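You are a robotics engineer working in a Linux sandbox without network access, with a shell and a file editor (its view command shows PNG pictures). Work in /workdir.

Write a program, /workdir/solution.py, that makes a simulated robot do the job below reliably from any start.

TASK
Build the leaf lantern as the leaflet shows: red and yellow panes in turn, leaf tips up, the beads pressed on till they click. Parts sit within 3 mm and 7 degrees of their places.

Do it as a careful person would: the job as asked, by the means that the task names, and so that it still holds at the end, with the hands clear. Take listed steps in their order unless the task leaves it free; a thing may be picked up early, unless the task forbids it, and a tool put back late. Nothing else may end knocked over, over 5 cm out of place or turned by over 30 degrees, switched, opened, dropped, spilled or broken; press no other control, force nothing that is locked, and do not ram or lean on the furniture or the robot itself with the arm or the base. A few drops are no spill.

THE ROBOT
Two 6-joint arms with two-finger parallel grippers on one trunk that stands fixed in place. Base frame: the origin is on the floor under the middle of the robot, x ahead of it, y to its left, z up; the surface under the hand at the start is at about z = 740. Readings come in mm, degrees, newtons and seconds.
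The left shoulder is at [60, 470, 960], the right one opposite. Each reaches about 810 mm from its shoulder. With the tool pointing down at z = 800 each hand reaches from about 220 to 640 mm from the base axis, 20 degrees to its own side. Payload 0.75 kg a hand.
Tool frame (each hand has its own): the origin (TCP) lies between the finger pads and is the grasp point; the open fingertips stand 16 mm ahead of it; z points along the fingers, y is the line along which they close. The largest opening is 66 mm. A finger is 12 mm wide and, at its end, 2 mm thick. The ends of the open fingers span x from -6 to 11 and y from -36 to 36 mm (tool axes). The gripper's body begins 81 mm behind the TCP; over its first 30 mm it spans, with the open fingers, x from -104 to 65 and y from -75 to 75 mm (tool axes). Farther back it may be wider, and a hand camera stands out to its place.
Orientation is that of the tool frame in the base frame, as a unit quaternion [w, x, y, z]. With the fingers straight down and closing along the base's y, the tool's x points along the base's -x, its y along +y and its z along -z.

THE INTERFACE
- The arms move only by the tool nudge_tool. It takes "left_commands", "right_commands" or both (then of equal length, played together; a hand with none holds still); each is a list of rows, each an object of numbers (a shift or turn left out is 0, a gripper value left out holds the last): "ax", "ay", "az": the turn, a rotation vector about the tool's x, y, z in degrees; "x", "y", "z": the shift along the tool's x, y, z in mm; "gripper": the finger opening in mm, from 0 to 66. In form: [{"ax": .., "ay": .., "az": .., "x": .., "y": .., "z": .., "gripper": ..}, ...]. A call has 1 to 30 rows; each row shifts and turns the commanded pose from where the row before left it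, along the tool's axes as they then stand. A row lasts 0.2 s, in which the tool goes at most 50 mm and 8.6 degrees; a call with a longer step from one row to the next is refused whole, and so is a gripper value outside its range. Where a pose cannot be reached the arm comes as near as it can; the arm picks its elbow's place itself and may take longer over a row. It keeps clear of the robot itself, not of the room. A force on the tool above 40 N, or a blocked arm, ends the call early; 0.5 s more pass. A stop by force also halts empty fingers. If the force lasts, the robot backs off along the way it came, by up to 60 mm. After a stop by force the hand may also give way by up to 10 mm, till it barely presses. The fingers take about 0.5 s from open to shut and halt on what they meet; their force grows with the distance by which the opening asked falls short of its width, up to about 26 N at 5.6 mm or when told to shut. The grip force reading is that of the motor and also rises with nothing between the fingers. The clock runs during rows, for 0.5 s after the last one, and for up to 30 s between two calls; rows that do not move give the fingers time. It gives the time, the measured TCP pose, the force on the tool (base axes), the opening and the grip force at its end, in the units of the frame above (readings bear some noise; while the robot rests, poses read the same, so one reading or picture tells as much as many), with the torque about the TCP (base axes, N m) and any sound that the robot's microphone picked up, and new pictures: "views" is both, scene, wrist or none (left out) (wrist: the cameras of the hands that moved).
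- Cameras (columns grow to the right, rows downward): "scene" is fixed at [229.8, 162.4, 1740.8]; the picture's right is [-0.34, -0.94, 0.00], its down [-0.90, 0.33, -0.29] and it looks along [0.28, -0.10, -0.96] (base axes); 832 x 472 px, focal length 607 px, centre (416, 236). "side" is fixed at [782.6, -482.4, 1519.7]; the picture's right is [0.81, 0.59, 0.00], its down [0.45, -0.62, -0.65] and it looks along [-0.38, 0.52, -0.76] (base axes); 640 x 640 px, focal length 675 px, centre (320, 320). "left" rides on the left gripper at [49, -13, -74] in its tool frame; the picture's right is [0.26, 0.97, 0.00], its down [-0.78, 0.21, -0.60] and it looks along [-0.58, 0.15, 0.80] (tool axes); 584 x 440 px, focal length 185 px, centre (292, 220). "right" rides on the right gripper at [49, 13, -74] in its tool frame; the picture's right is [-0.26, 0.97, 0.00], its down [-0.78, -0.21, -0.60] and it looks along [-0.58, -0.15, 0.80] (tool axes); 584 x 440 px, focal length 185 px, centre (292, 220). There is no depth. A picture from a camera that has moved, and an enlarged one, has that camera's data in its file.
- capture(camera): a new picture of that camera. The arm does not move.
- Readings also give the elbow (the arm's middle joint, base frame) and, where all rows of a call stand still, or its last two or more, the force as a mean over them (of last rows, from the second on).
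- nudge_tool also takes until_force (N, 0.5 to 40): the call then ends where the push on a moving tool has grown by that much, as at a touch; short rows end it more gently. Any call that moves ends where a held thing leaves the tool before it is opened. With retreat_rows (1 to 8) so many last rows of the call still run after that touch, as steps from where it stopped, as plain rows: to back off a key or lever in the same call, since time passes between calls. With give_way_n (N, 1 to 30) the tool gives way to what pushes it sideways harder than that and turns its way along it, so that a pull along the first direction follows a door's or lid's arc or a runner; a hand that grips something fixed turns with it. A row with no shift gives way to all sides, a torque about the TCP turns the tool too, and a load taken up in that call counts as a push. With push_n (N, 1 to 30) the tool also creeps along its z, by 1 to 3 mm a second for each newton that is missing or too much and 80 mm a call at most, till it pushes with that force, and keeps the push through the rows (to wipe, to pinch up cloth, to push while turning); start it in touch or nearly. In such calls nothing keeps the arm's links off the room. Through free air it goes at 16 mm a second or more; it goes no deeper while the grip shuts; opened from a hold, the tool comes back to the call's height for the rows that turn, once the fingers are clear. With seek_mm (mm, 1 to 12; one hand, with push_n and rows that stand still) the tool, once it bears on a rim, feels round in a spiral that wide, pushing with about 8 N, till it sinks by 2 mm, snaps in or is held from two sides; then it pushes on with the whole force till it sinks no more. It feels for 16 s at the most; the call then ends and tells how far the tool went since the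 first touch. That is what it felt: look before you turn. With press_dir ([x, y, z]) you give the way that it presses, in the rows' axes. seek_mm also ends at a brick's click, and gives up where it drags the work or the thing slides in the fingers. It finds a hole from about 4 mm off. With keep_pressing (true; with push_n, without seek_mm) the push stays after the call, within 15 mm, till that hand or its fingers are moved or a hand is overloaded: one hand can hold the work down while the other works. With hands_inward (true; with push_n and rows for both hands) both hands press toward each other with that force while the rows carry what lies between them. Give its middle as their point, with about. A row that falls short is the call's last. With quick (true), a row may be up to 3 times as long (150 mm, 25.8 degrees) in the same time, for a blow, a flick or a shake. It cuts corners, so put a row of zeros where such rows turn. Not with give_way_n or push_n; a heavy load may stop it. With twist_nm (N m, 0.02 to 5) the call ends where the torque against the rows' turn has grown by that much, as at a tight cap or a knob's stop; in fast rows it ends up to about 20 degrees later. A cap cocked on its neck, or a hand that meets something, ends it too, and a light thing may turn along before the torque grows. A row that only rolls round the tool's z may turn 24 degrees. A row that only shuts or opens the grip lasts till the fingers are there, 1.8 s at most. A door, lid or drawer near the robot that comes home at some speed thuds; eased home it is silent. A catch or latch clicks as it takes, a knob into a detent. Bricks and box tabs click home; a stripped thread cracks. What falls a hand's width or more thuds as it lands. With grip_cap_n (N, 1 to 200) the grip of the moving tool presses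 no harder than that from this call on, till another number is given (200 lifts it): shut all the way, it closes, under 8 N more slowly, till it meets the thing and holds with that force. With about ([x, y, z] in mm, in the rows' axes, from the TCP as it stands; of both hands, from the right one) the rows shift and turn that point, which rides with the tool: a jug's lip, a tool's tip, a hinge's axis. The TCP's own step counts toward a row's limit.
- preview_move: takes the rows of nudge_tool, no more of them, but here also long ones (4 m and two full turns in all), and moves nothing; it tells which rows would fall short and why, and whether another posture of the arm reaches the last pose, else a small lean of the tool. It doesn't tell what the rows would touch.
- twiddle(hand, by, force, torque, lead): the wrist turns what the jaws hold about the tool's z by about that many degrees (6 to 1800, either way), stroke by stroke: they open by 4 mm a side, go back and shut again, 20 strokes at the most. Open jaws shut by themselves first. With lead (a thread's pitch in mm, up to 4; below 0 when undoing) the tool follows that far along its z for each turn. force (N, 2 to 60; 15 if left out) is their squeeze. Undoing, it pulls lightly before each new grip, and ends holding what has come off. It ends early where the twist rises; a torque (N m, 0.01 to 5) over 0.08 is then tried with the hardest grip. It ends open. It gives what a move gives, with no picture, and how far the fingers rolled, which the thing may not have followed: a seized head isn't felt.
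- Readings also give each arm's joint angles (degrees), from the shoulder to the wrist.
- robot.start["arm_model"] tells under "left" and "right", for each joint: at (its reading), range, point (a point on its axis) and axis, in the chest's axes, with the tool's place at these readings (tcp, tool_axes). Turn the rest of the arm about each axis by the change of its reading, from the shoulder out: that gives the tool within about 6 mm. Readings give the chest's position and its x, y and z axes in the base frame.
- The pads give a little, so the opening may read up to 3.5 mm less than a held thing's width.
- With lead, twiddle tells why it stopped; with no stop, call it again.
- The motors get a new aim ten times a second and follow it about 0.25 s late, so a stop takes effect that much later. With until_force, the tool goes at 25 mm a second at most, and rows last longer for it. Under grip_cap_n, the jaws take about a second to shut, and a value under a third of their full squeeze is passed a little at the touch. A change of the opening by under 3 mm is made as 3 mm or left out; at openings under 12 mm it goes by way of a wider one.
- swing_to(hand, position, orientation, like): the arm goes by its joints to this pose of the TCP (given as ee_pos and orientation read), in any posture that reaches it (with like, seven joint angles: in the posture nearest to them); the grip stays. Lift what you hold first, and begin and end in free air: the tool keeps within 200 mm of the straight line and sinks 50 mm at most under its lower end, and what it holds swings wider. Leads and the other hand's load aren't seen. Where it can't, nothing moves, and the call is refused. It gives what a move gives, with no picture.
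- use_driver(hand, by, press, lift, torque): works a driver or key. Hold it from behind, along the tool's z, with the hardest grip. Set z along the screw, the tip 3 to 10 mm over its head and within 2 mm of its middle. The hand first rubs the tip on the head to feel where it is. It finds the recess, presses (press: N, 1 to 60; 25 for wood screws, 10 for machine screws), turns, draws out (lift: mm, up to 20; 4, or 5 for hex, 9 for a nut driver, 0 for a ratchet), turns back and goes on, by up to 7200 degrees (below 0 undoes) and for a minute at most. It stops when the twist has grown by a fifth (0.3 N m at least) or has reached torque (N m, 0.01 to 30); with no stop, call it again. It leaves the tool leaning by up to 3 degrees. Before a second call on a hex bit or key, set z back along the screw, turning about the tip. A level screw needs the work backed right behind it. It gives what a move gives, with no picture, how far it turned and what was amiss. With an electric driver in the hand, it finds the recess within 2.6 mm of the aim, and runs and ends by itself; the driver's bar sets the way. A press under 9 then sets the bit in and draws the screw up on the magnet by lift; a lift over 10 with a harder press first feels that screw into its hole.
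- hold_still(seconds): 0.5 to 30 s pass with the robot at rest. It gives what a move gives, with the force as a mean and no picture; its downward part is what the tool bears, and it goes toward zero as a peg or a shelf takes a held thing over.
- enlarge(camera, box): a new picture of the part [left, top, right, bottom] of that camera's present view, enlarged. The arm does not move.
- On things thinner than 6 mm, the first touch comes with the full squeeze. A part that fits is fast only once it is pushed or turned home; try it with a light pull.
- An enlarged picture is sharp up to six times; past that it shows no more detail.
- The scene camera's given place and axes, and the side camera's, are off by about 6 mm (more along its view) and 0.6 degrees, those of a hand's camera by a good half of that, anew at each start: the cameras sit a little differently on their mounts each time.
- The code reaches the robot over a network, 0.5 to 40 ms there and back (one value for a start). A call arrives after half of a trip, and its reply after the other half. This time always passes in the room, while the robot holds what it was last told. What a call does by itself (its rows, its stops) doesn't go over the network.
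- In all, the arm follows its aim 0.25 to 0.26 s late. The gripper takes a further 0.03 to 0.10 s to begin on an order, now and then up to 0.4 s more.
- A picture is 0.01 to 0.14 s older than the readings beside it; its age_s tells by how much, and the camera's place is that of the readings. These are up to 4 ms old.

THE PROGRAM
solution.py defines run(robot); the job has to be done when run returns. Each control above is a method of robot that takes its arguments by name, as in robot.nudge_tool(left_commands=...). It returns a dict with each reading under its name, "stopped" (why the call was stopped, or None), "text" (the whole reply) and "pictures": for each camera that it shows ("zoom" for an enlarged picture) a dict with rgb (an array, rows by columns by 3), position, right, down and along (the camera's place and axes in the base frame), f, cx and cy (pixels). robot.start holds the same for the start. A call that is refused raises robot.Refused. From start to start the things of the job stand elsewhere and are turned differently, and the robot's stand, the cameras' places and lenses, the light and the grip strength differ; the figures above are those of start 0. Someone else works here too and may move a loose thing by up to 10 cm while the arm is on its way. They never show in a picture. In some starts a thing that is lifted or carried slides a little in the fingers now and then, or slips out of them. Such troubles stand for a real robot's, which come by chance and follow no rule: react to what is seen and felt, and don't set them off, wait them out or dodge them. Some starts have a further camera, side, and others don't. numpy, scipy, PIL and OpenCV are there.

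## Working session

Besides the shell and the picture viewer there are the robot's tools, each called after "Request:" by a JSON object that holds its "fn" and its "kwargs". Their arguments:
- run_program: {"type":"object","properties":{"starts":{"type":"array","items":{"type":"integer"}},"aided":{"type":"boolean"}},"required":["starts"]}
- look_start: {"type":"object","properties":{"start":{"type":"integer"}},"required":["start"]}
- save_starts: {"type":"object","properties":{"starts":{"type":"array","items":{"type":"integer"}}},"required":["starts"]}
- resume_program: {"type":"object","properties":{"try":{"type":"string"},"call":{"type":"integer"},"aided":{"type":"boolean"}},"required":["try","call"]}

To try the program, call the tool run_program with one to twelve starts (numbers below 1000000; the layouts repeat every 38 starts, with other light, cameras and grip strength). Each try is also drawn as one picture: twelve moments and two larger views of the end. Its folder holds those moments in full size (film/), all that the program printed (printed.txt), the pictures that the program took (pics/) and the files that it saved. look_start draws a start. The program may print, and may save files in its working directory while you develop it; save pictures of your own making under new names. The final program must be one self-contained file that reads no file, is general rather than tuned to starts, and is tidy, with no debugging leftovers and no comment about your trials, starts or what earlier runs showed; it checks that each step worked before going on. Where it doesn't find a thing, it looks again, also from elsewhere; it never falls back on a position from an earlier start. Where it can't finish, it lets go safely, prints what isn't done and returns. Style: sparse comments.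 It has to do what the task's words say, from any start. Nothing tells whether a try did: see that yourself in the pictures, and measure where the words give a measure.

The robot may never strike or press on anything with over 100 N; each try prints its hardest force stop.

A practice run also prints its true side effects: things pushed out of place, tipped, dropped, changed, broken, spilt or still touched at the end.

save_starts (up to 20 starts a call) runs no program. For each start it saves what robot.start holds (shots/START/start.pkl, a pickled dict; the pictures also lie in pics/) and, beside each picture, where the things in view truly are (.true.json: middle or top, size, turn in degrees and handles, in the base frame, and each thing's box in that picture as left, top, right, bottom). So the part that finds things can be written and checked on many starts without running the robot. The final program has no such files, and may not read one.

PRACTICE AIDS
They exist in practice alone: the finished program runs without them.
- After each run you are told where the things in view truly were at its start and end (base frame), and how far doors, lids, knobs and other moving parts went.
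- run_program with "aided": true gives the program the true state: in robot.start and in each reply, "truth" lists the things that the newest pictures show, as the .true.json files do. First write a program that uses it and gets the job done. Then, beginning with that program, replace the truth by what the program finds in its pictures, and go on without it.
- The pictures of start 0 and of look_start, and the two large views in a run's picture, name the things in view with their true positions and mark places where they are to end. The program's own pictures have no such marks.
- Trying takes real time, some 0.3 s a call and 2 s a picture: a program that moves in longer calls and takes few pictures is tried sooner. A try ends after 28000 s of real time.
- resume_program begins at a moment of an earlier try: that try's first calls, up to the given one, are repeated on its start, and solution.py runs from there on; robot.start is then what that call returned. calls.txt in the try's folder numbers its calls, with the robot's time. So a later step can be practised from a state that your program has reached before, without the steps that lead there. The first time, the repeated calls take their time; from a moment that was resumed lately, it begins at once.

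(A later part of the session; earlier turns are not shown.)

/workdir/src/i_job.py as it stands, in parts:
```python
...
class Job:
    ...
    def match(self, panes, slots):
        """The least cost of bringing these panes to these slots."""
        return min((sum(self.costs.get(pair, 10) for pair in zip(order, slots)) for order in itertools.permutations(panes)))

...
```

```bash
cd /workdir && ls runs | tail -22; cat src/b_view.py | head -90; awk '/^bead/{f=1} f' runs/028_start52/log.txt | grep -v '^    #' | cut -c1-170 | head -150
```

```text
025_start46
025_start48
025_start49
025_start51
025_start53
026_start38
026_start40
026_start43
026_start44
026_start49
026_start50
026_start51
026_start53
027_start38
028_start39
028_start41
028_start52
028_start55
028_start56
028_start57
028_start76
028_start78


# ---------------------------------------------------------------- pictures

def soft(x, low, high):
    return np.clip((x - low) / (high - low), 0, 1)


def tones(rgb):
    """Logarithms of red over green, green over blue, and brightness."""
    r, g, b = np.moveaxis(rgb.astype(np.float32) + 4, -1, 0)
    return np.stack([np.log(r / g), np.log(g / b), np.log((r + g + b) / 3)], -1)


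TINTS = {
    "green": lambda r, y, v: soft(r, -.08, -.2) * soft(y, -.08, .02),
    "wood": lambda r, y, v: soft(v, .1, .45) * soft(r, -.18, -.05) * soft(r, .42, .28) * soft(y, .9, .6),
    "white": lambda r, y, v: soft(v, .2, .55) * soft(r, -.2, -.1) * soft(y + r, .24, .12),
    "brown": lambda r, y, v: soft(v, .3, -.1) * soft(r, .03, .16) * soft(r, .9, .65) * soft(y, 1, .7),
    "black": lambda r, y, v: soft(v, -.3, -.8) * soft(r, .4, .2),
    "any": lambda r, y, v: 0 * v + 0.6,
    "dark": lambda r, y, v: soft(v, -.2, -.8),
    "orange": lambda r, y, v: soft(v, -.85, -.5) * soft(r, .22, .36) * soft(y, .17, .32) * soft(y, 1.7, 1.3),
    "rust": lambda r, y, v: soft(v, -2.2, -1.6) * soft(r, .22, .36) * soft(y, .12, .25) * soft(y, 1.9, 1.5),
    "red": lambda r, y, v: soft(r, .45, .7) * soft(y - r, -.1, -.3) * soft(v, -1.3, -.9),
    "yellow": lambda r, y, v: soft(y - r, .5, .9) * soft(v, -.9, -.5),
}


def is_green(rgb):
    r, g, b = cv2.split(cv2.GaussianBlur(rgb, (0, 0), 1.2).astype(np.float32) + 2)
    return (g > 1.16 * r) & (g > 0.98 * b) & (g < 1.6 * b) & (g > 22)


class View:
    """A picture with its camera's pose T (x right, y down, z along the view)."""

    def __init__(self, pic):
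        self.rgb = np.asarray(pic["rgb"])
        self.smooth = cv2.GaussianBlur(self.rgb, (0, 0), 0.7)
        self.f, self.c = float(pic["f"]), np.array([pic["cx"], pic["cy"]], float) - 0.5
        u, _, vt = np.linalg.svd(np.c_[pic["right"], pic["down"], pic["along"]])
        self.T = self.told = frame(u @ vt, pic["position"])
        self.size = np.array(self.rgb.shape[1::-1])
        self.tone, self.free = np.array([0, 0, 4.6]), True

    def balance(self, tone):
        """Take the colour cast and the exposure from the mat, if enough of it shows."""
        mat = self.smooth[::3, ::3][is_green(self.rgb)[::3, ::3]]
        self.tone = tone if len(mat) < 800 else (np.median(tones(mat), 0) - (-0.4, 0.13, 0)) * (0.6, 0.6, 1)

    def mask(self, solids):
        """Leave out the parts of the picture that these bodies cover."""
        px = np.stack(np.meshgrid(np.arange(2, self.size[0], 4), np.arange(2, self.size[1], 4)), -1)
        far, hidden = apply(self.T, 900 * self.rays(px.reshape(-1, 2))), False
        for solid, T in solids:
            hidden = hidden | solid.hides(apply(inv(T), self.T[:3, 3]), apply(inv(T), far), 1.2)
        self.free = self.free & ~hidden.reshape(px.shape[:2])

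    def local(self, pts):
        return (np.asarray(pts, float) - self.T[:3, 3]) @ self.T[:3, :3]

    def project(self, pts):
        p = self.local(pts)
        return self.f * p[..., :2] / np.maximum(p[..., 2:], 1e-3) + self.c

    def rays(self, px):
        px = np.asarray(px, float)
        return np.concatenate([(px - self.c) / self.f, np.ones(px.shape[:-1] + (1,))], -1)

    def shows(self, px):
        at = np.clip(px, 3, self.size - 5)
        cell = (at // 4).astype(int)
        return (at == px).all(-1) & self.free[cell[..., 1], cell[..., 0]]

    def colours(self, px):
        px = np.clip(px, 0, self.size - 1).astype(np.float32)
        return cv2.remap(self.smooth, px[..., 0], px[..., 1], cv2.INTER_LINEAR)

    def tint(self, name, rgb):
        return TINTS[name](*np.moveaxis(tones(rgb) - self.tone.astype(np.float32), -1, 0))


def grid_ridges(view):
    """Points on the mat's printed lines: their places, directions and contrasts."""
    mask = cv2.erode(is_green(view.rgb).astype(np.uint8), np.ones((5, 5), np.uint8))
    g = np.log(view.rgb.astype(np.float32).sum(2) + 12)
    g = cv2.GaussianBlur(g, (0, 0), 1.0)
    d1, d2, mid = np.array([-0.5, 0, 0.5]), np.array([1.0, -2, 1]), np.array([0.0, 1, 0])
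    gx, gy, xx, yy, xy = (cv2.sepFilter2D(g, -1, a, b) for a, b in
bead 5 from [ 363.21 -272.02   -0.  ] 4.5 [('take', 'r', ((0, 0, 7.9), 0, 45), 0), ('fit', 'r', ((0, 0, 7.9), 0, 45), 0)]
  examine [ 363.37 -271.91    7.9 ] 0 0.7 0.48
bead 5 from [ 363.37 -271.91    0.  ] 4.5 [('take', 'r', ((0, 0, 7.9), 0, 45), 0), ('fit', 'r', ((0, 0, 7.9), 0, 45), 0)]
  locate bead [-0.15  0.18 -0.03 -0.02  0.4   0.19] 0.68 176 True
  locate bead [-0.14 -0.36 -0.09  0.03  0.35  0.15] 0.67 176 None
  grip right 14.1 0.68 [ 0.34 -0.25  0.57  0.29 -0.34 -0.07]
  draw [-0.3  -0.38 -8.42  0.09 -0.28 -0.13] 0
  draw [ 0.17 -0.24 -0.91  0.1  -0.32 -0.05] 0
  hold bead [-1.5  -0.34  0.01  0.01 -0.87  0.09] 0.7 0.65 90 2
bead 5 from [ 363.13 -273.4    14.99] 2.4 [('fit', 'r', ((0, 0, 7.9), 0, 45), 1)]
  lantern [-0.61 -0.19  0.09  0.   -0.    0.12] 0.34 135 True
  hold bead [-0.1  -0.03  0.23  0.03  0.26 -0.05] 0.78 0.71 90 2
   T  base 532,40/-90/0 | be@328 r61 z140 t1 | pa@0 r54 z29 t0 | pa@119 r53 z29 t0 | pa@180 r53 z29 t0 | pa@241 r53 z29 t0 | pa@300 r54 z29 t0 | pa@60 r54 z29 t0 | po@150
  lantern [-0.28 -0.15  0.04  0.   -0.   -0.02] 0.4 100 True
  hold bead [-0.05 -0.    0.03  0.    0.16 -0.  ] 0.78 0.56 88 2
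   T  base 532,40/-90/0 | be@328 r61 z134 t1 | pa@0 r54 z29 t0 | pa@119 r53 z29 t0 | pa@180 r53 z29 t0 | pa@241 r53 z29 t0 | pa@300 r54 z29 t0 | pa@60 r54 z29 t0 | po@150
  hover [-0.97 -0.95  9.05 -0.24 -0.09 -0.26] 3.02
  probe [ 0.35  0.25  8.73  0.39 -0.56 -0.2 ] [-3.9 -3.5  5.3]
  lantern [0.82 0.27 0.11 0.   0.   0.02] 0.42 95 True
  hold bead [ 0.01 -0.01  0.04 -0.01  0.01  0.02] 0.79 0.7 86 2
   T  base 532,40/-90/0 | be@329 r63 z133 t0 | pa@0 r55 z29 t1 | pa@119 r53 z29 t0 | pa@180 r53 z29 t0 | pa@241 r53 z29 t0 | pa@300 r54 z29 t0 | pa@60 r54 z29 t0 | po@150
  seen [-0.03 -0.34  8.32  0.38 -0.61 -0.25]
  lantern [-0.49  0.22  0.12  0.   -0.   -0.06] 0.39 108 True
  hold bead [-0.06 -0.02  0.1  -0.05  0.1   0.1 ] 0.66 0.63 81 2
   T  base 532,40/-90/0 | be@328 r64 z136 t1 | pa@0 r54 z29 t0 | pa@119 r53 z29 t0 | pa@180 r53 z29 t0 | pa@241 r53 z29 t0 | pa@301 r55 z29 t0 | pa@60 r54 z29 t0 | po@150
  hover [ 0.42  0.24 12.49  0.28  0.1   0.35] 1.06
  probe [ 0.83 -1.13  0.82 -0.09  0.01 -0.01] [1.8 1.1 2.5]
  lantern [ 0.04 -0.28  0.03  0.   -0.    0.12] 0.42 66 True
  hold bead [ 0.03 -0.03 -0.11  0.03  0.09 -0.04] 0.71 0.53 90 2
   T  base 532,40/-90/0 | be@329 r63 z127 t1 | pa@0 r54 z29 t0 | pa@119 r53 z29 t0 | pa@180 r53 z29 t0 | pa@241 r53 z29 t0 | pa@300 r54 z29 t0 | pa@60 r53 z29 t0 | po@150
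  seen [ 0.79 -1.14  1.33 -0.17 -0.12 -0.09]
  press 3 0 [1.08 0.64 0.88] 2.5 6.4 False 0
  press 6 0 [-0.34 -0.51  0.68] 3.7 10.8 False 0
  press 9 0 [-1.1  -1.2   0.12] 2.4 13.2 False 0
  press 12 0 [-1.78 -2.46 -0.36] 1.5 16.1 False 0
  !! None heard: snap
  press 15 0 [-2.87 -3.98 -0.67] 4.8 19.9 True 1
  home [-3.03 -4.13 -0.67 -1.06  1.15 -0.12] [ 3.62  3.08 19.87] 0
checkpoint 707 bead 5 cpu 111 {'swi': (2, 0.68), 'nud': (423, 1.87), 'cap': (149, 0.6), 'enl': (133, 0.53)}
bead 0 from [ 437.24 -242.69   -0.  ] 9.2 [('take', 'r', ((0, 0, 7.9), 0, 0), 0), ('rest', 'r', ((0, 0, 7.9), 0, 0), 0), ('take', 'l', ((0, 0, 7.9), 0, 30), 0), ('fit', '
  examine [ 437.2  -242.74    7.9 ] 0 0.69 0.52
bead 0 from [ 462.15 -197.72    0.  ] 9.2 [('take', 'r', ((0, 0, 7.9), 0, 0), 0), ('rest', 'r', ((0, 0, 7.9), 0, 0), 0), ('take', 'l', ((0, 0, 7.9), 0, 30), 0), ('fit', '
  examine [ 462.31 -197.67    7.9 ] 0 0.7 0.49
bead 0 from [ 437.2  -242.74    0.  ] 9.3 [('take', 'r', ((0, 0, 7.9), 0, 0), 0), ('rest', 'r', ((0, 0, 7.9), 0, 0), 0), ('take', 'l', ((0, 0, 7.9), 0, 30), 0), ('fit', '
  locate bead [ 0.09  0.15  0.01  0.15 -0.48  0.5 ] 0.6 212 True
  locate bead [ 0.25  0.05  0.03  0.18 -0.32  0.54] 0.57 212 True
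  grip right 14.1 0.75 [ 0.52  0.45  0.73 -0.11  0.2  -0.31]
  draw [-0.4  -0.03 -8.89 -0.12  0.27 -0.01] 0
  draw [ 0.03  0.03 -1.56  0.12 -0.23  0.05] 0
  hold bead [-0.2  -0.18 -0.98  0.01 -0.31 -0.02] 0.58 0.58 103 2
bead 0 from [ 438.15 -242.89   14.59] 8.8 [('rest', 'r', ((0, 0, 7.9), 0, 0), 1), ('take', 'l', ((0, 0, 7.9), 0, 30), 0), ('fit', 'l', ((0, 0, 7.9), 0, 30), 0)]
  hold bead [ 0.19 -0.01 -0.43  0.01 -0.16  0.02] 0.57 0.57 103 2
bead 0 from [374.19  13.25   0.  ] 3.3 [('take', 'l', ((0, 0, 7.9), 0, 30), 0), ('fit', 'l', ((0, 0, 7.9), 0, 30), 0)]
  examine [374.31  12.31   7.9 ] 0 0.66 0.49
bead 0 from [374.31  12.31   0.  ] 3.3 [('take', 'l', ((0, 0, 7.9), 0, 30), 0), ('fit', 'l', ((0, 0, 7.9), 0, 30), 0)]
  locate bead [ 0.39 -0.19  0.01  0.02  0.06  0.09] 0.06 184 True
  TROUBLE the bead is not where it was
   T  base 532,40/-90/0 | be@329 r63 z125 t0 | pa@120 r53 z29 t0 | pa@179 r53 z29 t0 | pa@240 r53 z29 t0 | pa@300 r54 z29 t0 | pa@359 r54 z29 t0 | pa@60 r53 z29 t0 | po@1
checkpoint 754 trouble cpu 130 {'swi': (2, 0.68), 'nud': (448, 1.98), 'cap': (160, 0.61), 'enl': (144, 0.53)}
   cand bead 369.0 -75.0 0.7 [368.29 -74.56  -0.  ] 0 0.56 202
  search bead []
   T  base 532,40/-90/0 | be@329 r63 z125 t0 | pa@120 r53 z29 t0 | pa@179 r53 z29 t0 | pa@240 r53 z29 t0 | pa@300 r54 z29 t0 | pa@359 r54 z29 t0 | pa@60 r53 z29 t0 | po@1
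bead 0 from [368.29 -74.56  -0.  ] 3.0 [('take', 'l', ((0, 0, 7.9), 0, 30), 0), ('fit', 'l', ((0, 0, 7.9), 0, 30), 0)]
  examine [368.49 -74.66   7.9 ] 0 0.64 0.49
bead 0 from [368.49 -74.66   0.  ] 3.0 [('take', 'l', ((0, 0, 7.9), 0, 30), 0), ('fit', 'l', ((0, 0, 7.9), 0, 30), 0)]
  locate bead [-0.29  0.2  -0.02 -0.34 -0.28  0.22] 0.58 184 True
  locate bead [-0.23 -0.26 -0.05 -0.37 -0.3  -0.22] 0.62 184 None
  grip left 14.3 0.81 [-0.65 -0.47  0.03  0.25 -0.21  0.15]
  draw [ -0.98   1.4  -10.92   0.5    0.39  -0.05] 0
  draw [-0.26  0.03 -3.59  0.1   0.16 -0.13] 0
  draw [-0.05  0.    2.54 -0.26  0.01 -0.09] 0
  hold bead [-1.96  0.46 -0.71  0.12 -0.61 -0.19] 0.69 0.69 93 2
bead 0 from [370.04 -74.85  18.91] 1.9 [('fit', 'l', ((0, 0, 7.9), 0, 30), 1)]
  lantern [-0.36 -0.19  0.09 -0.   -0.   -0.25] 0.54 115 True
  hold bead [-0.14  0.03  0.22  0.11 -0.05 -0.14] 0.74 0.54 78 2
   T  base 532,40/-90/0 | be@329 r63 z125 t0 | pa@120 r53 z29 t0 | pa@179 r53 z29 t0 | pa@240 r53 z29 t0 | pa@300 r54 z29 t0 | pa@359 r54 z29 t0 | pa@60 r53 z29 t0 | po@1
  lantern [ 0.06 -0.02  0.06 -0.    0.   -0.06] 0.57 89 True
  hold bead [-0.07  0.04  0.17  0.09  0.08 -0.13] 0.73 0.42 77 2
   T  base 532,40/-90/0 | be@329 r63 z125 t0 | pa@120 r53 z29 t0 | pa@179 r53 z29 t0 | pa@240 r53 z29 t0 | pa@300 r54 z29 t0 | pa@359 r54 z29 t0 | pa@60 r53 z29 t0 | po@1
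  hover [-0.23 -0.51 13.21  0.33  0.03 -0.05] 1.25
  probe [-0.12 -0.72  1.52  0.1   0.13 -0.05] [-1.3  1.5  1.9]
  lantern [-0.11  0.04  0.07 -0.   -0.   -0.09] 0.57 60 True
  hold bead [ 0.04  0.01 -0.05  0.05  0.34 -0.07] 0.73 0.41 76 2
   T  base 532,40/-90/0 | be@329 r63 z125 t0 | pa@120 r53 z29 t0 | pa@179 r53 z29 t0 | pa@240 r53 z29 t0 | pa@300 r54 z29 t0 | pa@359 r54 z29 t0 | pa@60 r53 z29 t0 | po@1
  seen [-0.15 -0.53  1.37  0.32  0.47  0.03]
  press 3 0 [ 0.4  -0.85  1.52] -1.8 2.8 False 1
  press 6 0 [-0.45 -0.14  1.45] -1.4 5.6 False 1
  press 9 0 [-0.96  0.28  1.15] 0.7 10.6 False 1
  !! None heard: snap
  press 12 0 [-2.87  1.43 -0.15] -0.7 12.9 True 2
  home [-3.01  1.49 -0.14  0.45  1.05 -0.14] [-0.19  0.98 12.89] 0
checkpoint 806 bead 0 cpu 135 {'swi': (2, 0.68), 'nud': (481, 2.12), 'cap': (171, 0.61), 'enl': (152, 0.54)}
bead 4 from [ 537.03 -137.6    -0.  ] 3.1 [('take', 'r', ((0, 0, 7.9), 0, 30), 0), ('fit', 'r', ((0, 0, 7.9), 0, 30), 0)]
  examine [ 537.15 -137.68    7.9 ] 0 0.67 0.58
bead 4 from [ 537.15 -137.68    0.  ] 3.1 [('take', 'r', ((0, 0, 7.9), 0, 30), 0), ('fit', 'r', ((0, 0, 7.9), 0, 30), 0)]
  locate bead [-0.01 -0.03 -0.01 -0.16 -0.48  1.39] 0.65 192 True
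  locate bead [ 0.05  0.   -0.03 -0.21 -0.31  0.42] 0.7 184 True
  grip right 14.0 0.54 [-0.46  0.13 -0.38  0.39 -0.23 -0.09]
  draw [ -0.88  -1.22 -11.1   -0.37   0.34   0.04] 0
  draw [-1.05 -1.43 -6.9  -0.48  0.4   0.1 ] 0
  draw [ 0.02 -0.33 -0.66  0.07 -0.01 -0.22] 0
  hold bead [-0.54 -0.27 -0.33  0.06 -0.22 -0.02] 0.73 0.66 77 2
bead 4 from [ 537.89 -138.5    14.88] 1.8 [('fit', 'r', ((0, 0, 7.9), 0, 30), 1)]
  lantern [ 0.29  0.23 -0.12  0.01 -0.01 -0.02] 0.63 304 True
  hold bead [ 0.08 -0.03  0.06  0.04 -0.2  -0.02] 0.76 0.76 75 2
   T  base 532,40/-90/0 | be@329 r62 z125 t0 | pa@120 r53 z29 t0 | pa@180 r54 z29 t0 | pa@240 r53 z29 t0 | pa@299 r54 z29 t0 | pa@359 r54 z29 t0 | pa@60 r54 z29 t0 | po@1
  lantern [ 0.02 -0.02 -0.12  0.01 -0.01 -0.08] 0.66 277 True
  hold bead [-0.02 -0.01  0.06  0.03  0.02 -0.03] 0.77 0.77 77 2
   T  base 532,40/-90/0 | be@329 r62 z125 t0 | pa@120 r53 z29 t0 | pa@180 r54 z29 t0 | pa@240 r53 z29 t0 | pa@299 r54 z29 t0 | pa@359 r54 z29 t0 | pa@60 r54 z29 t0 | po@1
  hover [ 0.08  0.06 12.43  0.09  0.49 -0.01] 0.71
  probe [-0.42 -0.67  1.23 -0.    0.43 -0.03] [1.  0.4 1.9]
  lantern [ 0.14 -0.2  -0.07  0.01 -0.01 -0.1 ] 0.65 257 True
  hold bead [ 0.04 -0.01 -0.01  0.02  0.17 -0.02] 0.76 0.71 76 2
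   T  base 532,40/-90/0 | be@329 r62 z125 t0 | pa@120 r53 z29 t0 | pa@180 r54 z29 t0 | pa@240 r54 z29 t1 | pa@299 r54 z29 t0 | pa@359 r54 z29 t0 | pa@60 r53 z29 t0 | po@1
  seen [-0.27 -0.86  1.18 -0.17  0.44  0.1 ]
  press 3 0 [0.86 0.04 0.56] 2.5 6.4 False 2
  press 6 0 [0.85 0.05 0.46] 3.7 11.0 False 2
  !! None heard: snap
  press 9 0 [-1.02 -1.37 -0.62] 3.2 11.2 True 3
  home [-1.03 -1.38 -0.62 -0.07  0.08  0.17] [ 2.3   2.26 11.23] 0
checkpoint 850 bead 4 cpu 142 {'swi': (2, 0.68), 'nud': (509, 2.2), 'cap': (179, 0.62), 'enl': (160, 0.55)}
bead 3 from [ 547.   -182.49   -0.  ] 3.1 [('take', 'r', ((0, 0, 7.9), 0, 15), 0), ('fit', 'r', ((0, 0, 7.9), 0, 15), 0)]
  examine [ 547.13 -182.65    7.9 ] 0 0.62 0.49
bead 3 from [ 547.13 -182.65    0.  ] 3.1 [('take', 'r', ((0, 0, 7.9), 0, 15), 0), ('fit', 'r', ((0, 0, 7.9), 0, 15), 0)]
  locate bead [ 0.09 -0.03  0.03  0.17 -0.42 -0.07] 0.64 200 True
  locate bead [-0.    0.02  0.01  0.15 -0.31 -0.02] 0.68 192 True
  grip right 14.3 0.69 [ 0.48 -0.56  0.21  0.38  0.16  0.1 ]
  draw [-0.47 -0.56 -6.9  -0.02  0.05 -0.19] 0
  draw [-0.08 -0.57  0.6   0.06 -0.13  0.19] 0
  hold bead [-0.36 -0.22 -0.51  0.02 -0.24 -0.  ] 0.72 0.72 77 2
bead 3 from [ 547.27 -183.13   16.29] 2.4 [('fit', 'r', ((0, 0, 7.9), 0, 15), 1)]
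  lantern [-0.02 -0.04 -0.04  0.01 -0.01  0.21] 0.73 357 True
  hold bead [ 0.04 -0.01 -0.04 -0.   -0.11  0.  ] 0.76 0.76 79 2
   T  base 532,40/-90/0 | be@329 r62 z125 t0 | pa@120 r53 z29 t0 | pa@180 r54 z29 t0 | pa@240 r53 z29 t0 | pa@299 r54 z29 t0 | pa@359 r54 z29 t0 | pa@60 r53 z29 t0 | po@1
  lantern [ 0.08  0.13 -0.07  0.   -0.01 -0.02] 0.78 297 True
  hold bead [ 0.01 -0.01 -0.03  0.01  0.   -0.  ] 0.77 0.76 81 2
   T  base 532,40/-90/0 | be@329 r62 z125 t0 | pa@120 r53 z29 t0 | pa@180 r54 z29 t0 | pa@240 r53 z29 t0 | pa@299 r54 z29 t0 | pa@359 r54 z29 t0 | pa@60 r53 z29 t0 | po@1
  hover [ 0.21 -0.41 12.14 -0.07 -0.15 -0.09] 1.03
  probe [ 0.44  0.93  2.03  0.3  -0.21 -0.03] [7.8 8.  0.1]
  lantern [ 0.04 -0.06 -0.02  0.   -0.   -0.03] 0.76 285 True
  hold bead [ 0.08  0.06 -0.08 -0.03  0.17  0.02] 0.74 0.75 77 2
   T  base 532,40/-90/0 | be@329 r62 z125 t0 | pa@120 r53 z29 t0 | pa@180 r54 z29 t0 | pa@240 r53 z29 t0 | pa@299 r54 z29 t0 | pa@359 r54 z29 t0 | pa@60 r53 z29 t0 | po@1
  seen [ 0.37  0.57  1.93  0.2  -0.14  0.06]
  press 3 0 [ 3.1   3.99 12.26] -5.7 -0.8 False 3
  press 6 0 [1.79 2.79 7.32] 8.5 7.8 False 3
  press 9 0 [-0.11  0.95  6.75] -4.8 -0.2 False 3
  press 12 0 [-1.16 -0.1   0.95] 3.9 5.9 False 3
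  press 15 0 [-1.76 -1.59  1.26] -4.8 4.7 False 3
  press 19 0 [-2.27 -3.06  0.25] -0.5 11.9 False 3
  home [-2.4  -3.17  0.25 -0.84  0.94 -0.01] [-0.3  -0.44 11.93] 0
```

```bash
cd /workdir && awk '/^bead/{f=1} f' runs/028_start76/log.txt | grep -vE '^    #|^   T|draw|locate|examine' | cut -c1-150 | tail -95; grep checkpoint runs/028_start56/log.txt | cut -c1-50 | tail -12;  grep checkpoint runs/028_start55/log.txt | cut -c1-50 | sed -n '13,20p'
```

```text
   cand base 671.0 169.0 0.34 [667.49 136.74  -9.  ] 28 0.15 401
   cand base 671.0 45.0 0.32 [696.81  63.33  -9.  ] 30 0.23 448
   cand base 331.0 -15.0 0.3 [290.57 -26.26  -0.  ] 30 0.08 241
   cand base 671.0 261.0 0.29 [674.52 263.03  -9.  ] 59 0.17 169
  search base ['base']
   cand base 401.0 501.0 0.37 [402.9  512.89  -9.  ] 0 0.15 176
   cand base 671.0 243.0 0.32 [676.92 242.21  -9.  ] -3 0.12 386
   cand base 671.0 75.0 0.31 [698.02  85.14  -9.  ] 32 0.22 633
   cand base 671.0 289.0 0.31 [663.96 305.06  -9.  ] 30 0.11 445
   cand base 671.0 197.0 0.29 [701.41 182.59  -9.  ] -22 0.14 341
   cand base 671.0 121.0 0.29 [678.36 120.35  -9.  ] 28 0.19 486
   cand base 671.0 335.0 0.28 [664.43 348.9   -9.  ] 30 0.15 361
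  search base ['base']
   cand base 393.0 501.0 0.34 [388.66 512.25  -9.  ] 0 0.09 317
   cand base 671.0 77.0 0.33 [697.46  78.86  -9.  ] 33 0.19 517
   cand base 671.0 243.0 0.31 [676.92 242.21  -9.  ] -3 0.12 386
   cand base 671.0 123.0 0.31 [700.21 145.68  -9.  ] 30 0.22 482
   cand base 671.0 289.0 0.3 [663.96 305.06  -9.  ] 30 0.11 445
   cand base 671.0 31.0 0.29 [691.2   43.36  -9.  ] 29 0.17 557
   cand base 671.0 197.0 0.29 [671.18 174.68  -9.  ] 55 0.1 340
  search base ['base']
   cand base 347.0 501.0 0.39 [344.29 506.67  -9.  ] 30 0.05 492
   cand base 671.0 83.0 0.34 [699.68 101.19  -9.  ] 47 0.14 548
   cand base 393.0 501.0 0.33 [380.5  508.86  -9.  ] 8 0.05 599
   cand base 671.0 305.0 0.32 [664.61 288.76  -9.  ] 30 0.13 770
   cand base 671.0 129.0 0.32 [693.29 125.41  -9.  ] 28 0.16 622
   cand base 671.0 259.0 0.32 [667.36 251.65  -9.  ] 43 0.1 653
   cand base 671.0 213.0 0.3 [702.09 198.44  -9.  ] 28 0.1 458
  search base ['base']
   cand base 671.0 77.0 0.37 [698.22  85.99  -9.  ] 21 0.23 399
   cand base 671.0 123.0 0.34 [663.27 121.49  -9.  ] 50 0.2 313
   cand base 671.0 31.0 0.33 [695.21  45.11  -9.  ] 28 0.24 416
   cand base 329.0 15.0 0.32 [291.58  17.57   0.  ] 29 0.11 164
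   cand base 671.0 169.0 0.29 [673.15 147.91  -9.  ] 0 0.18 218
   cand base 327.0 -31.0 0.27 [291.34 -13.76   0.  ] 30 0.08 246
   cand base 671.0 215.0 0.26 [672.97 232.53  -9.  ] 0 0.17 128
  search base ['base']
   cand base 323.0 501.0 0.39 [345.71 510.31  -9.  ] -11 0.06 209
   cand base 671.0 309.0 0.34 [661.81 299.91  -9.  ] 33 0.1 484
   cand base 671.0 263.0 0.31 [666.04 266.26  -9.  ] 54 0.11 535
   cand base 671.0 67.0 0.3 [695.43  82.55  -9.  ] 37 0.19 505
   cand base 671.0 355.0 0.3 [661.38 353.63  -9.  ] 34 0.09 627
   cand base 671.0 113.0 0.29 [671.68 116.02  -9.  ] 0 0.23 369
   cand base 327.0 11.0 0.28 [367.09  13.32  -0.  ] 30 0.07 510
  search base ['base']
   cand base 327.0 501.0 0.38 [343.91 513.44  -9.  ] 30 0.05 350
   cand base 671.0 309.0 0.34 [661.9  299.59  -9.  ] 32 0.1 504
   cand base 671.0 63.0 0.33 [696.11  75.57  -9.  ] 32 0.15 455
   cand base 671.0 109.0 0.31 [710.83  93.99  -9.  ] 33 0.16 463
   cand base 671.0 263.0 0.3 [666.04 266.26  -9.  ] 54 0.11 535
   cand base 671.0 355.0 0.3 [661.27 353.53  -9.  ] 34 0.09 639
   cand base 671.0 17.0 0.27 [695.58  24.24  -9.  ] 29 0.17 550
  search base ['base']
   cand base 329.0 501.0 0.4 [349.19 514.61  -9.  ] 43 0.04 471
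   cand base 671.0 67.0 0.33 [707.83  58.98  -9.  ] 18 0.17 497
   cand base 671.0 309.0 0.32 [663.9  301.52  -9.  ] 30 0.14 701
   cand base 671.0 113.0 0.32 [716.07 103.08  -9.  ] 31 0.21 572
   cand base 375.0 501.0 0.31 [344.59 498.11  -9.  ] 34 0.06 463
   cand base 671.0 263.0 0.3 [669.57 262.75  -9.  ] 49 0.1 566
   cand base 671.0 355.0 0.29 [664.14 353.97  -9.  ] 30 0.1 744
  search base ['base']
   cand base 671.0 75.0 0.37 [697.6   85.92  -9.  ] 26 0.24 399
   cand base 671.0 121.0 0.34 [661.73 118.43  -9.  ] 49 0.23 314
   cand base 671.0 29.0 0.32 [695.79  46.47  -9.  ] 28 0.22 418
   cand base 329.0 13.0 0.32 [366.96  34.72  -0.  ] 30 0.13 156
   cand base 671.0 167.0 0.29 [673.95 138.93  -9.  ] 37 0.22 306
   cand base 325.0 -33.0 0.26 [291.32 -38.64   0.  ] 30 0.09 219
   cand base 331.0 59.0 0.26 [291.63  65.75   0.  ] 30 0.3 44
  search base ['base']
   cand base 321.0 501.0 0.39 [348.19 526.42  -9.  ] 41 0.05 189
   cand base 671.0 309.0 0.34 [661.91 300.42  -9.  ] 31 0.11 487
   cand base 671.0 263.0 0.31 [680.87 250.83  -9.  ] 53 0.1 556
   cand base 671.0 69.0 0.3 [682.23  71.21  -9.  ] -10 0.15 504
   cand base 671.0 355.0 0.3 [663.35 349.37  -9.  ] 27 0.11 627
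   cand base 671.0 115.0 0.29 [670.84 118.6   -9.  ] -2 0.22 369
   cand base 327.0 11.0 0.28 [366.7    9.87  -0.  ] 30 0.07 430
  search base ['base']
   cand base 325.0 501.0 0.38 [344.03 513.34  -9.  ] 30 0.05 352
   cand base 671.0 309.0 0.34 [669.22 280.54  -9.  ] -2 0.11 459
   cand base 671.0 63.0 0.33 [707.03  58.89  -9.  ] 19 0.16 443
   cand base 671.0 109.0 0.31 [672.82 109.47  -9.  ] 1 0.2 399
   cand base 671.0 263.0 0.3 [680.87 250.83  -9.  ] 53 0.1 556
   cand base 671.0 355.0 0.29 [661.68 352.24  -9.  ] 30 0.09 634
   cand base 671.0 17.0 0.27 [696.36  25.22  -9.  ] 28 0.17 556
  search base ['base']
   cand base 329.0 501.0 0.4 [349.8  525.35  -9.  ] 42 0.05 456
   cand base 671.0 69.0 0.33 [683.69  79.86  -9.  ] 14 0.12 502
   cand base 671.0 309.0 0.32 [663.63 298.16  -9.  ] 30 0.14 692
   cand base 671.0 115.0 0.32 [671.85 115.54  -9.  ] 1 0.15 557
   cand base 375.0 501.0 0.31 [381.41 504.34  -9.  ] 23 0.05 430
   cand base 671.0 263.0 0.3 [663.9  282.97  -9.  ] 30 0.11 583
   cand base 671.0 355.0 0.29 [664.03 354.    -9.  ] 30 0.11 745
  search base ['base']
Stopped: a base was not found.
checkpoint 928 end cpu 164 {'swi': (2, 0.55), 'nud': (561, 2.5), 'cap': (225, 0.6), 'enl': (140, 0.5)}
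checkpoint 696 pane 2 cpu 74 {'swi': (2, 0.61), 'n
checkpoint 743 pane 1 cpu 77 {'swi': (2, 0.61), 'n
checkpoint 785 roof 0 cpu 80 {'swi': (2, 0.61), 'n
checkpoint 855 bead 5 cpu 92 {'swi': (2, 0.61), 'n
checkpoint 938 bead 0 cpu 104 {'swi': (2, 0.61), '
checkpoint 980 bead 4 cpu 112 {'swi': (2, 0.61), '
checkpoint 1026 bead 3 cpu 119 {'swi': (2, 0.61), 
checkpoint 1093 bead 1 cpu 125 {'swi': (2, 0.61), 
checkpoint 1140 bead 2 cpu 128 {'swi': (2, 0.61), 
checkpoint 1443 trouble cpu 142 {'swi': (2, 0.61),
checkpoint 1468 trouble cpu 144 {'swi': (2, 0.61),
checkpoint 1612 end cpu 209 {'swi': (3, 0.62), 'nu
checkpoint 597 pane 2 cpu 69 {'swi': (2, 0.62), 'n
checkpoint 645 pane 1 cpu 72 {'swi': (2, 0.62), 'n
checkpoint 686 roof 0 cpu 75 {'swi': (2, 0.62), 'n
checkpoint 741 bead 5 cpu 86 {'swi': (2, 0.62), 'n
checkpoint 778 bead 4 cpu 92 {'swi': (2, 0.62), 'n
checkpoint 849 bead 0 cpu 105 {'swi': (2, 0.62), '
checkpoint 893 bead 3 cpu 112 {'swi': (2, 0.62), '
checkpoint 937 bead 1 cpu 117 {'swi': (2, 0.62), '
```

```bash
cd /workdir && awk '/^bead/{f=1} f' runs/028_start76/log.txt | grep -vE '^    #|^   T|draw|locate|examine|cand|search' | cut -c1-120 | tail -52; python3 t34.py 2>/dev/null | tail -8
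```

```text
  probe [ 0.34 -2.64  8.2  -1.1  -0.12  0.4 ] [-1.6  1.1  7.7]
  lantern [ 1.47 -2.2   0.07 -0.   -0.   -0.64] 0.44 116 None
  hold bead [-0.04  0.01  0.08  0.04 -0.64 -0.1 ] 0.71 0.65 96 2
  seen [-0.31  0.58  7.72 -1.78 -0.16  1.04]
  lantern [-1.16  1.58 -0.04 -0.01 -0.01  0.38] 0.41 123 None
  hold bead [ 0.05 -0.01  0.04 -0.   -0.12  0.01] 0.71 0.67 90 2
  hover [ 0.33 -0.09 11.55  0.31  0.15 -0.06] 0.77
  probe [ 1.05 -0.84  8.18 -0.36 -0.51 -0.22] [ 9.2 -5.4  1.9]
  lantern [-0.36 -0.03  0.04 -0.   -0.01 -0.01] 0.47 119 None
  hold bead [-0.02  0.02 -0.04  0.   -0.05 -0.05] 0.73 0.58 95 2
  seen [ 1.7  -0.12  8.01 -0.49 -0.58 -0.19]
  lantern [-0.16  0.09  0.15 -0.01 -0.    0.14] 0.53 144 None
  hold bead [-0.03  0.02  0.03 -0.01 -0.09  0.02] 0.73 0.65 95 2
  hover [-0.71  1.17  9.15 -0.48  0.7  -0.29] 2.37
  probe [ 0.47  0.95  8.38 -0.27 -0.46 -0.15] [ 5.2 -2.2  0.9]
  lantern [ 0.69 -0.25  0.06 -0.    0.   -0.03] 0.45 111 None
  hold bead [ 0.04 -0.01 -0.07 -0.02  0.1   0.  ] 0.74 0.59 93 2
  seen [ 0.07  1.86  7.97 -0.22 -0.53 -0.12]
  lantern [-0.82  0.65  0.05 -0.01 -0.01  0.09] 0.44 132 None
  hold bead [-0.04 -0.03  0.05  0.01 -0.16 -0.01] 0.73 0.55 95 2
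  hover [0.14 1.33 8.03 0.03 0.29 0.1 ] 4.61
  probe [ 0.92 -2.21  7.3  -0.92 -0.14  0.3 ] [0.3 0.  6.8]
  lantern [ 1.55 -3.79  0.07 -0.   -0.   -1.57] 0.38 110 None
  hold bead [-0.04 -0.21 -4.47  0.07  3.75 -0.16] 0.68 0.68 55 2
  seen [ 0.48  7.49  9.92  2.78 -0.09  2.05]
  lantern [-0.8   3.99  0.01 -0.   -0.    1.14] 0.38 121 None
  hold bead [ 2.2   0.12 -2.97  0.02  8.71 -0.25] 0.57 0.57 81 2
  hover [ 0.47  0.64 11.9  -0.03  0.3  -0.61] 0.97
  probe [ 2.31 -1.35 11.65 -0.89 -0.51  0.29] [-0.8  0.4  8.7]
  lantern [ 1.62 -1.8   0.08  0.01  0.   -0.18] 0.45 123 None
  hold bead [ 0.38  0.12 -0.6   0.04  0.18 -0.09] 0.58 0.59 80 2
  seen [ 1.37  1.85 11.18 -0.73 -0.48  0.51]
  lantern [-1.22  0.02  0.19 -0.   -0.01 -0.41] 0.36 117 None
  hold bead [ 0.22  0.05 -0.38  0.04  0.14 -0.12] 0.58 0.58 80 2
  hover [-0.43 -0.22 14.37 -0.2  -0.45  0.15] 1.97
  probe [-1.12 -0.56  3.   -0.23  0.17  0.12] [-2.9  1.2  3.9]
  lantern [-0.77  0.77 -0.   -0.01 -0.01  0.47] 0.42 93 None
  hold bead [ 0.03  0.06 -0.07  0.07  0.17 -0.19] 0.45 0.49 82 2
  seen [-0.27 -1.33  2.99 -0.12  0.23 -0.26]
  press 3 0 [ 1.16 -0.12  3.03] -2.2 4.0 False 0
  press 6 0 [ 0.35 -0.93  1.68] 3.7 7.4 False 0
  press 9 0 [-0.56 -0.99  0.19] 6.4 9.3 False 0
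  press 12 0 [-0.92 -0.76  0.1 ] 0.1 13.1 False 0
  press 15 0 [-0.89 -0.68  0.08] -0.4 13.2 False 0
  press 19 0 [-0.48 -1.16 -0.31] 8.8 18.0 False 0
  home [-0.57 -1.24 -0.3  -0.55  0.68  0.54] [ 7.95 -4.2  17.98] 0
click left ((0, 0, 15.8), 0, 30)
  lantern [-0.28  0.65  0.01 -0.   -0.    0.4 ] 0.12 236 True
  TROUBLE the base is not where it was
checkpoint 761 trouble cpu 120 {'swi': (2, 0.55), 'nud': (463, 1.88), 'cap': (156, 0.57), 'enl': (140, 0.5)}
Stopped: a base was not found.
checkpoint 928 end cpu 164 {'swi': (2, 0.55), 'nud': (561, 2.5), 'cap': (225, 0.6), 'enl': (140, 0.5)}
    026_start53 1 l TTT hold [ 0.3 -0.  -0.3] z [8.3 8.2 1.5]
    026_start53 0 l TNT hold [-0.8 -0.2  0.1] z [8.5 8.3 8.4 1.6]
    028_start52 5 r TTT hold [-1.7  0.3 -0.4] z [8.7 0.8]
    028_start76 5 l NNN hold [-1.   1.7 -0. ] z [ 8.2  8.2  8.4  7.3 11.7  3. ]
tilt 60 n 9 attempts [6 3] hold x,z,ay mean [-0.4  0.3 -0.1] sd [1.  0.7 0.6]
    028_start55 1 r TTT hold [ 0.9  0.9 -0.5] z [3.8 0.9]
    028_start56 2 r TTT hold [ 0.2 -0.7 -0. ] z [3.8 1.1]
    028_start57 1 r TTT hold [ 0.5  0.7 -0.1] z [4.5 2. ]
```

```bash
cd /workdir && cat > t36.py <<'EOF'
import glob,re,sys,numpy as np
E={'tea':4,'post':12,'pane':90,'roof':15,'bead':9}
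rows={}
for f in sorted(sum((glob.glob('runs/%s*/log.txt'%a) for a in sys.argv[1:]),[])):
    k=None
    for l in open(f):
        m=re.match(r'(tea|post|pane|roof|bead) ',l)
        if m: k=m.group(1)
        if l.startswith('  hover'):
            v=[float(x) for x in re.findall(r'-?\d+\.?\d*',l)]
            rows.setdefault(k,[]).append((np.hypot(v[0],v[1]),v[2]-E[k],v[6]))
for k,r in rows.items():
    r=np.array(r); print(k,len(r),'lat',np.percentile(r[:,0],[50,90,100]).round(2),'z',np.percentile(r[:,1],[0,5,20,50,90,100]).round(2),'off',np.percentile(r[:,2],[50,90,100]))
EOF
python3 t36.py 026 028
```

```text
tea 19 lat [0.44 1.05 1.48] z [2.27 2.33 2.83 3.34 3.96 4.22] off [0.99  2.334 3.29 ]
post 145 lat [0.47 1.17 2.51] z [-0.07  1.86  2.57  3.21  4.08  5.5 ] off [1.03  2.104 4.57 ]
pane 98 lat [0.43 1.25 3.1 ] z [-2.04  1.89  2.38  3.05  3.93  6.32] off [0.985 2.778 6.89 ]
roof 14 lat [0.37 0.56 0.63] z [1.77 2.09 2.45 3.15 4.02 4.13] off [0.885 1.253 1.41 ]
bead 102 lat [0.43 1.06 1.75] z [-4.47  0.06  2.23  3.04  4.06  7.83] off [0.975 2.88  6.23 ]
```

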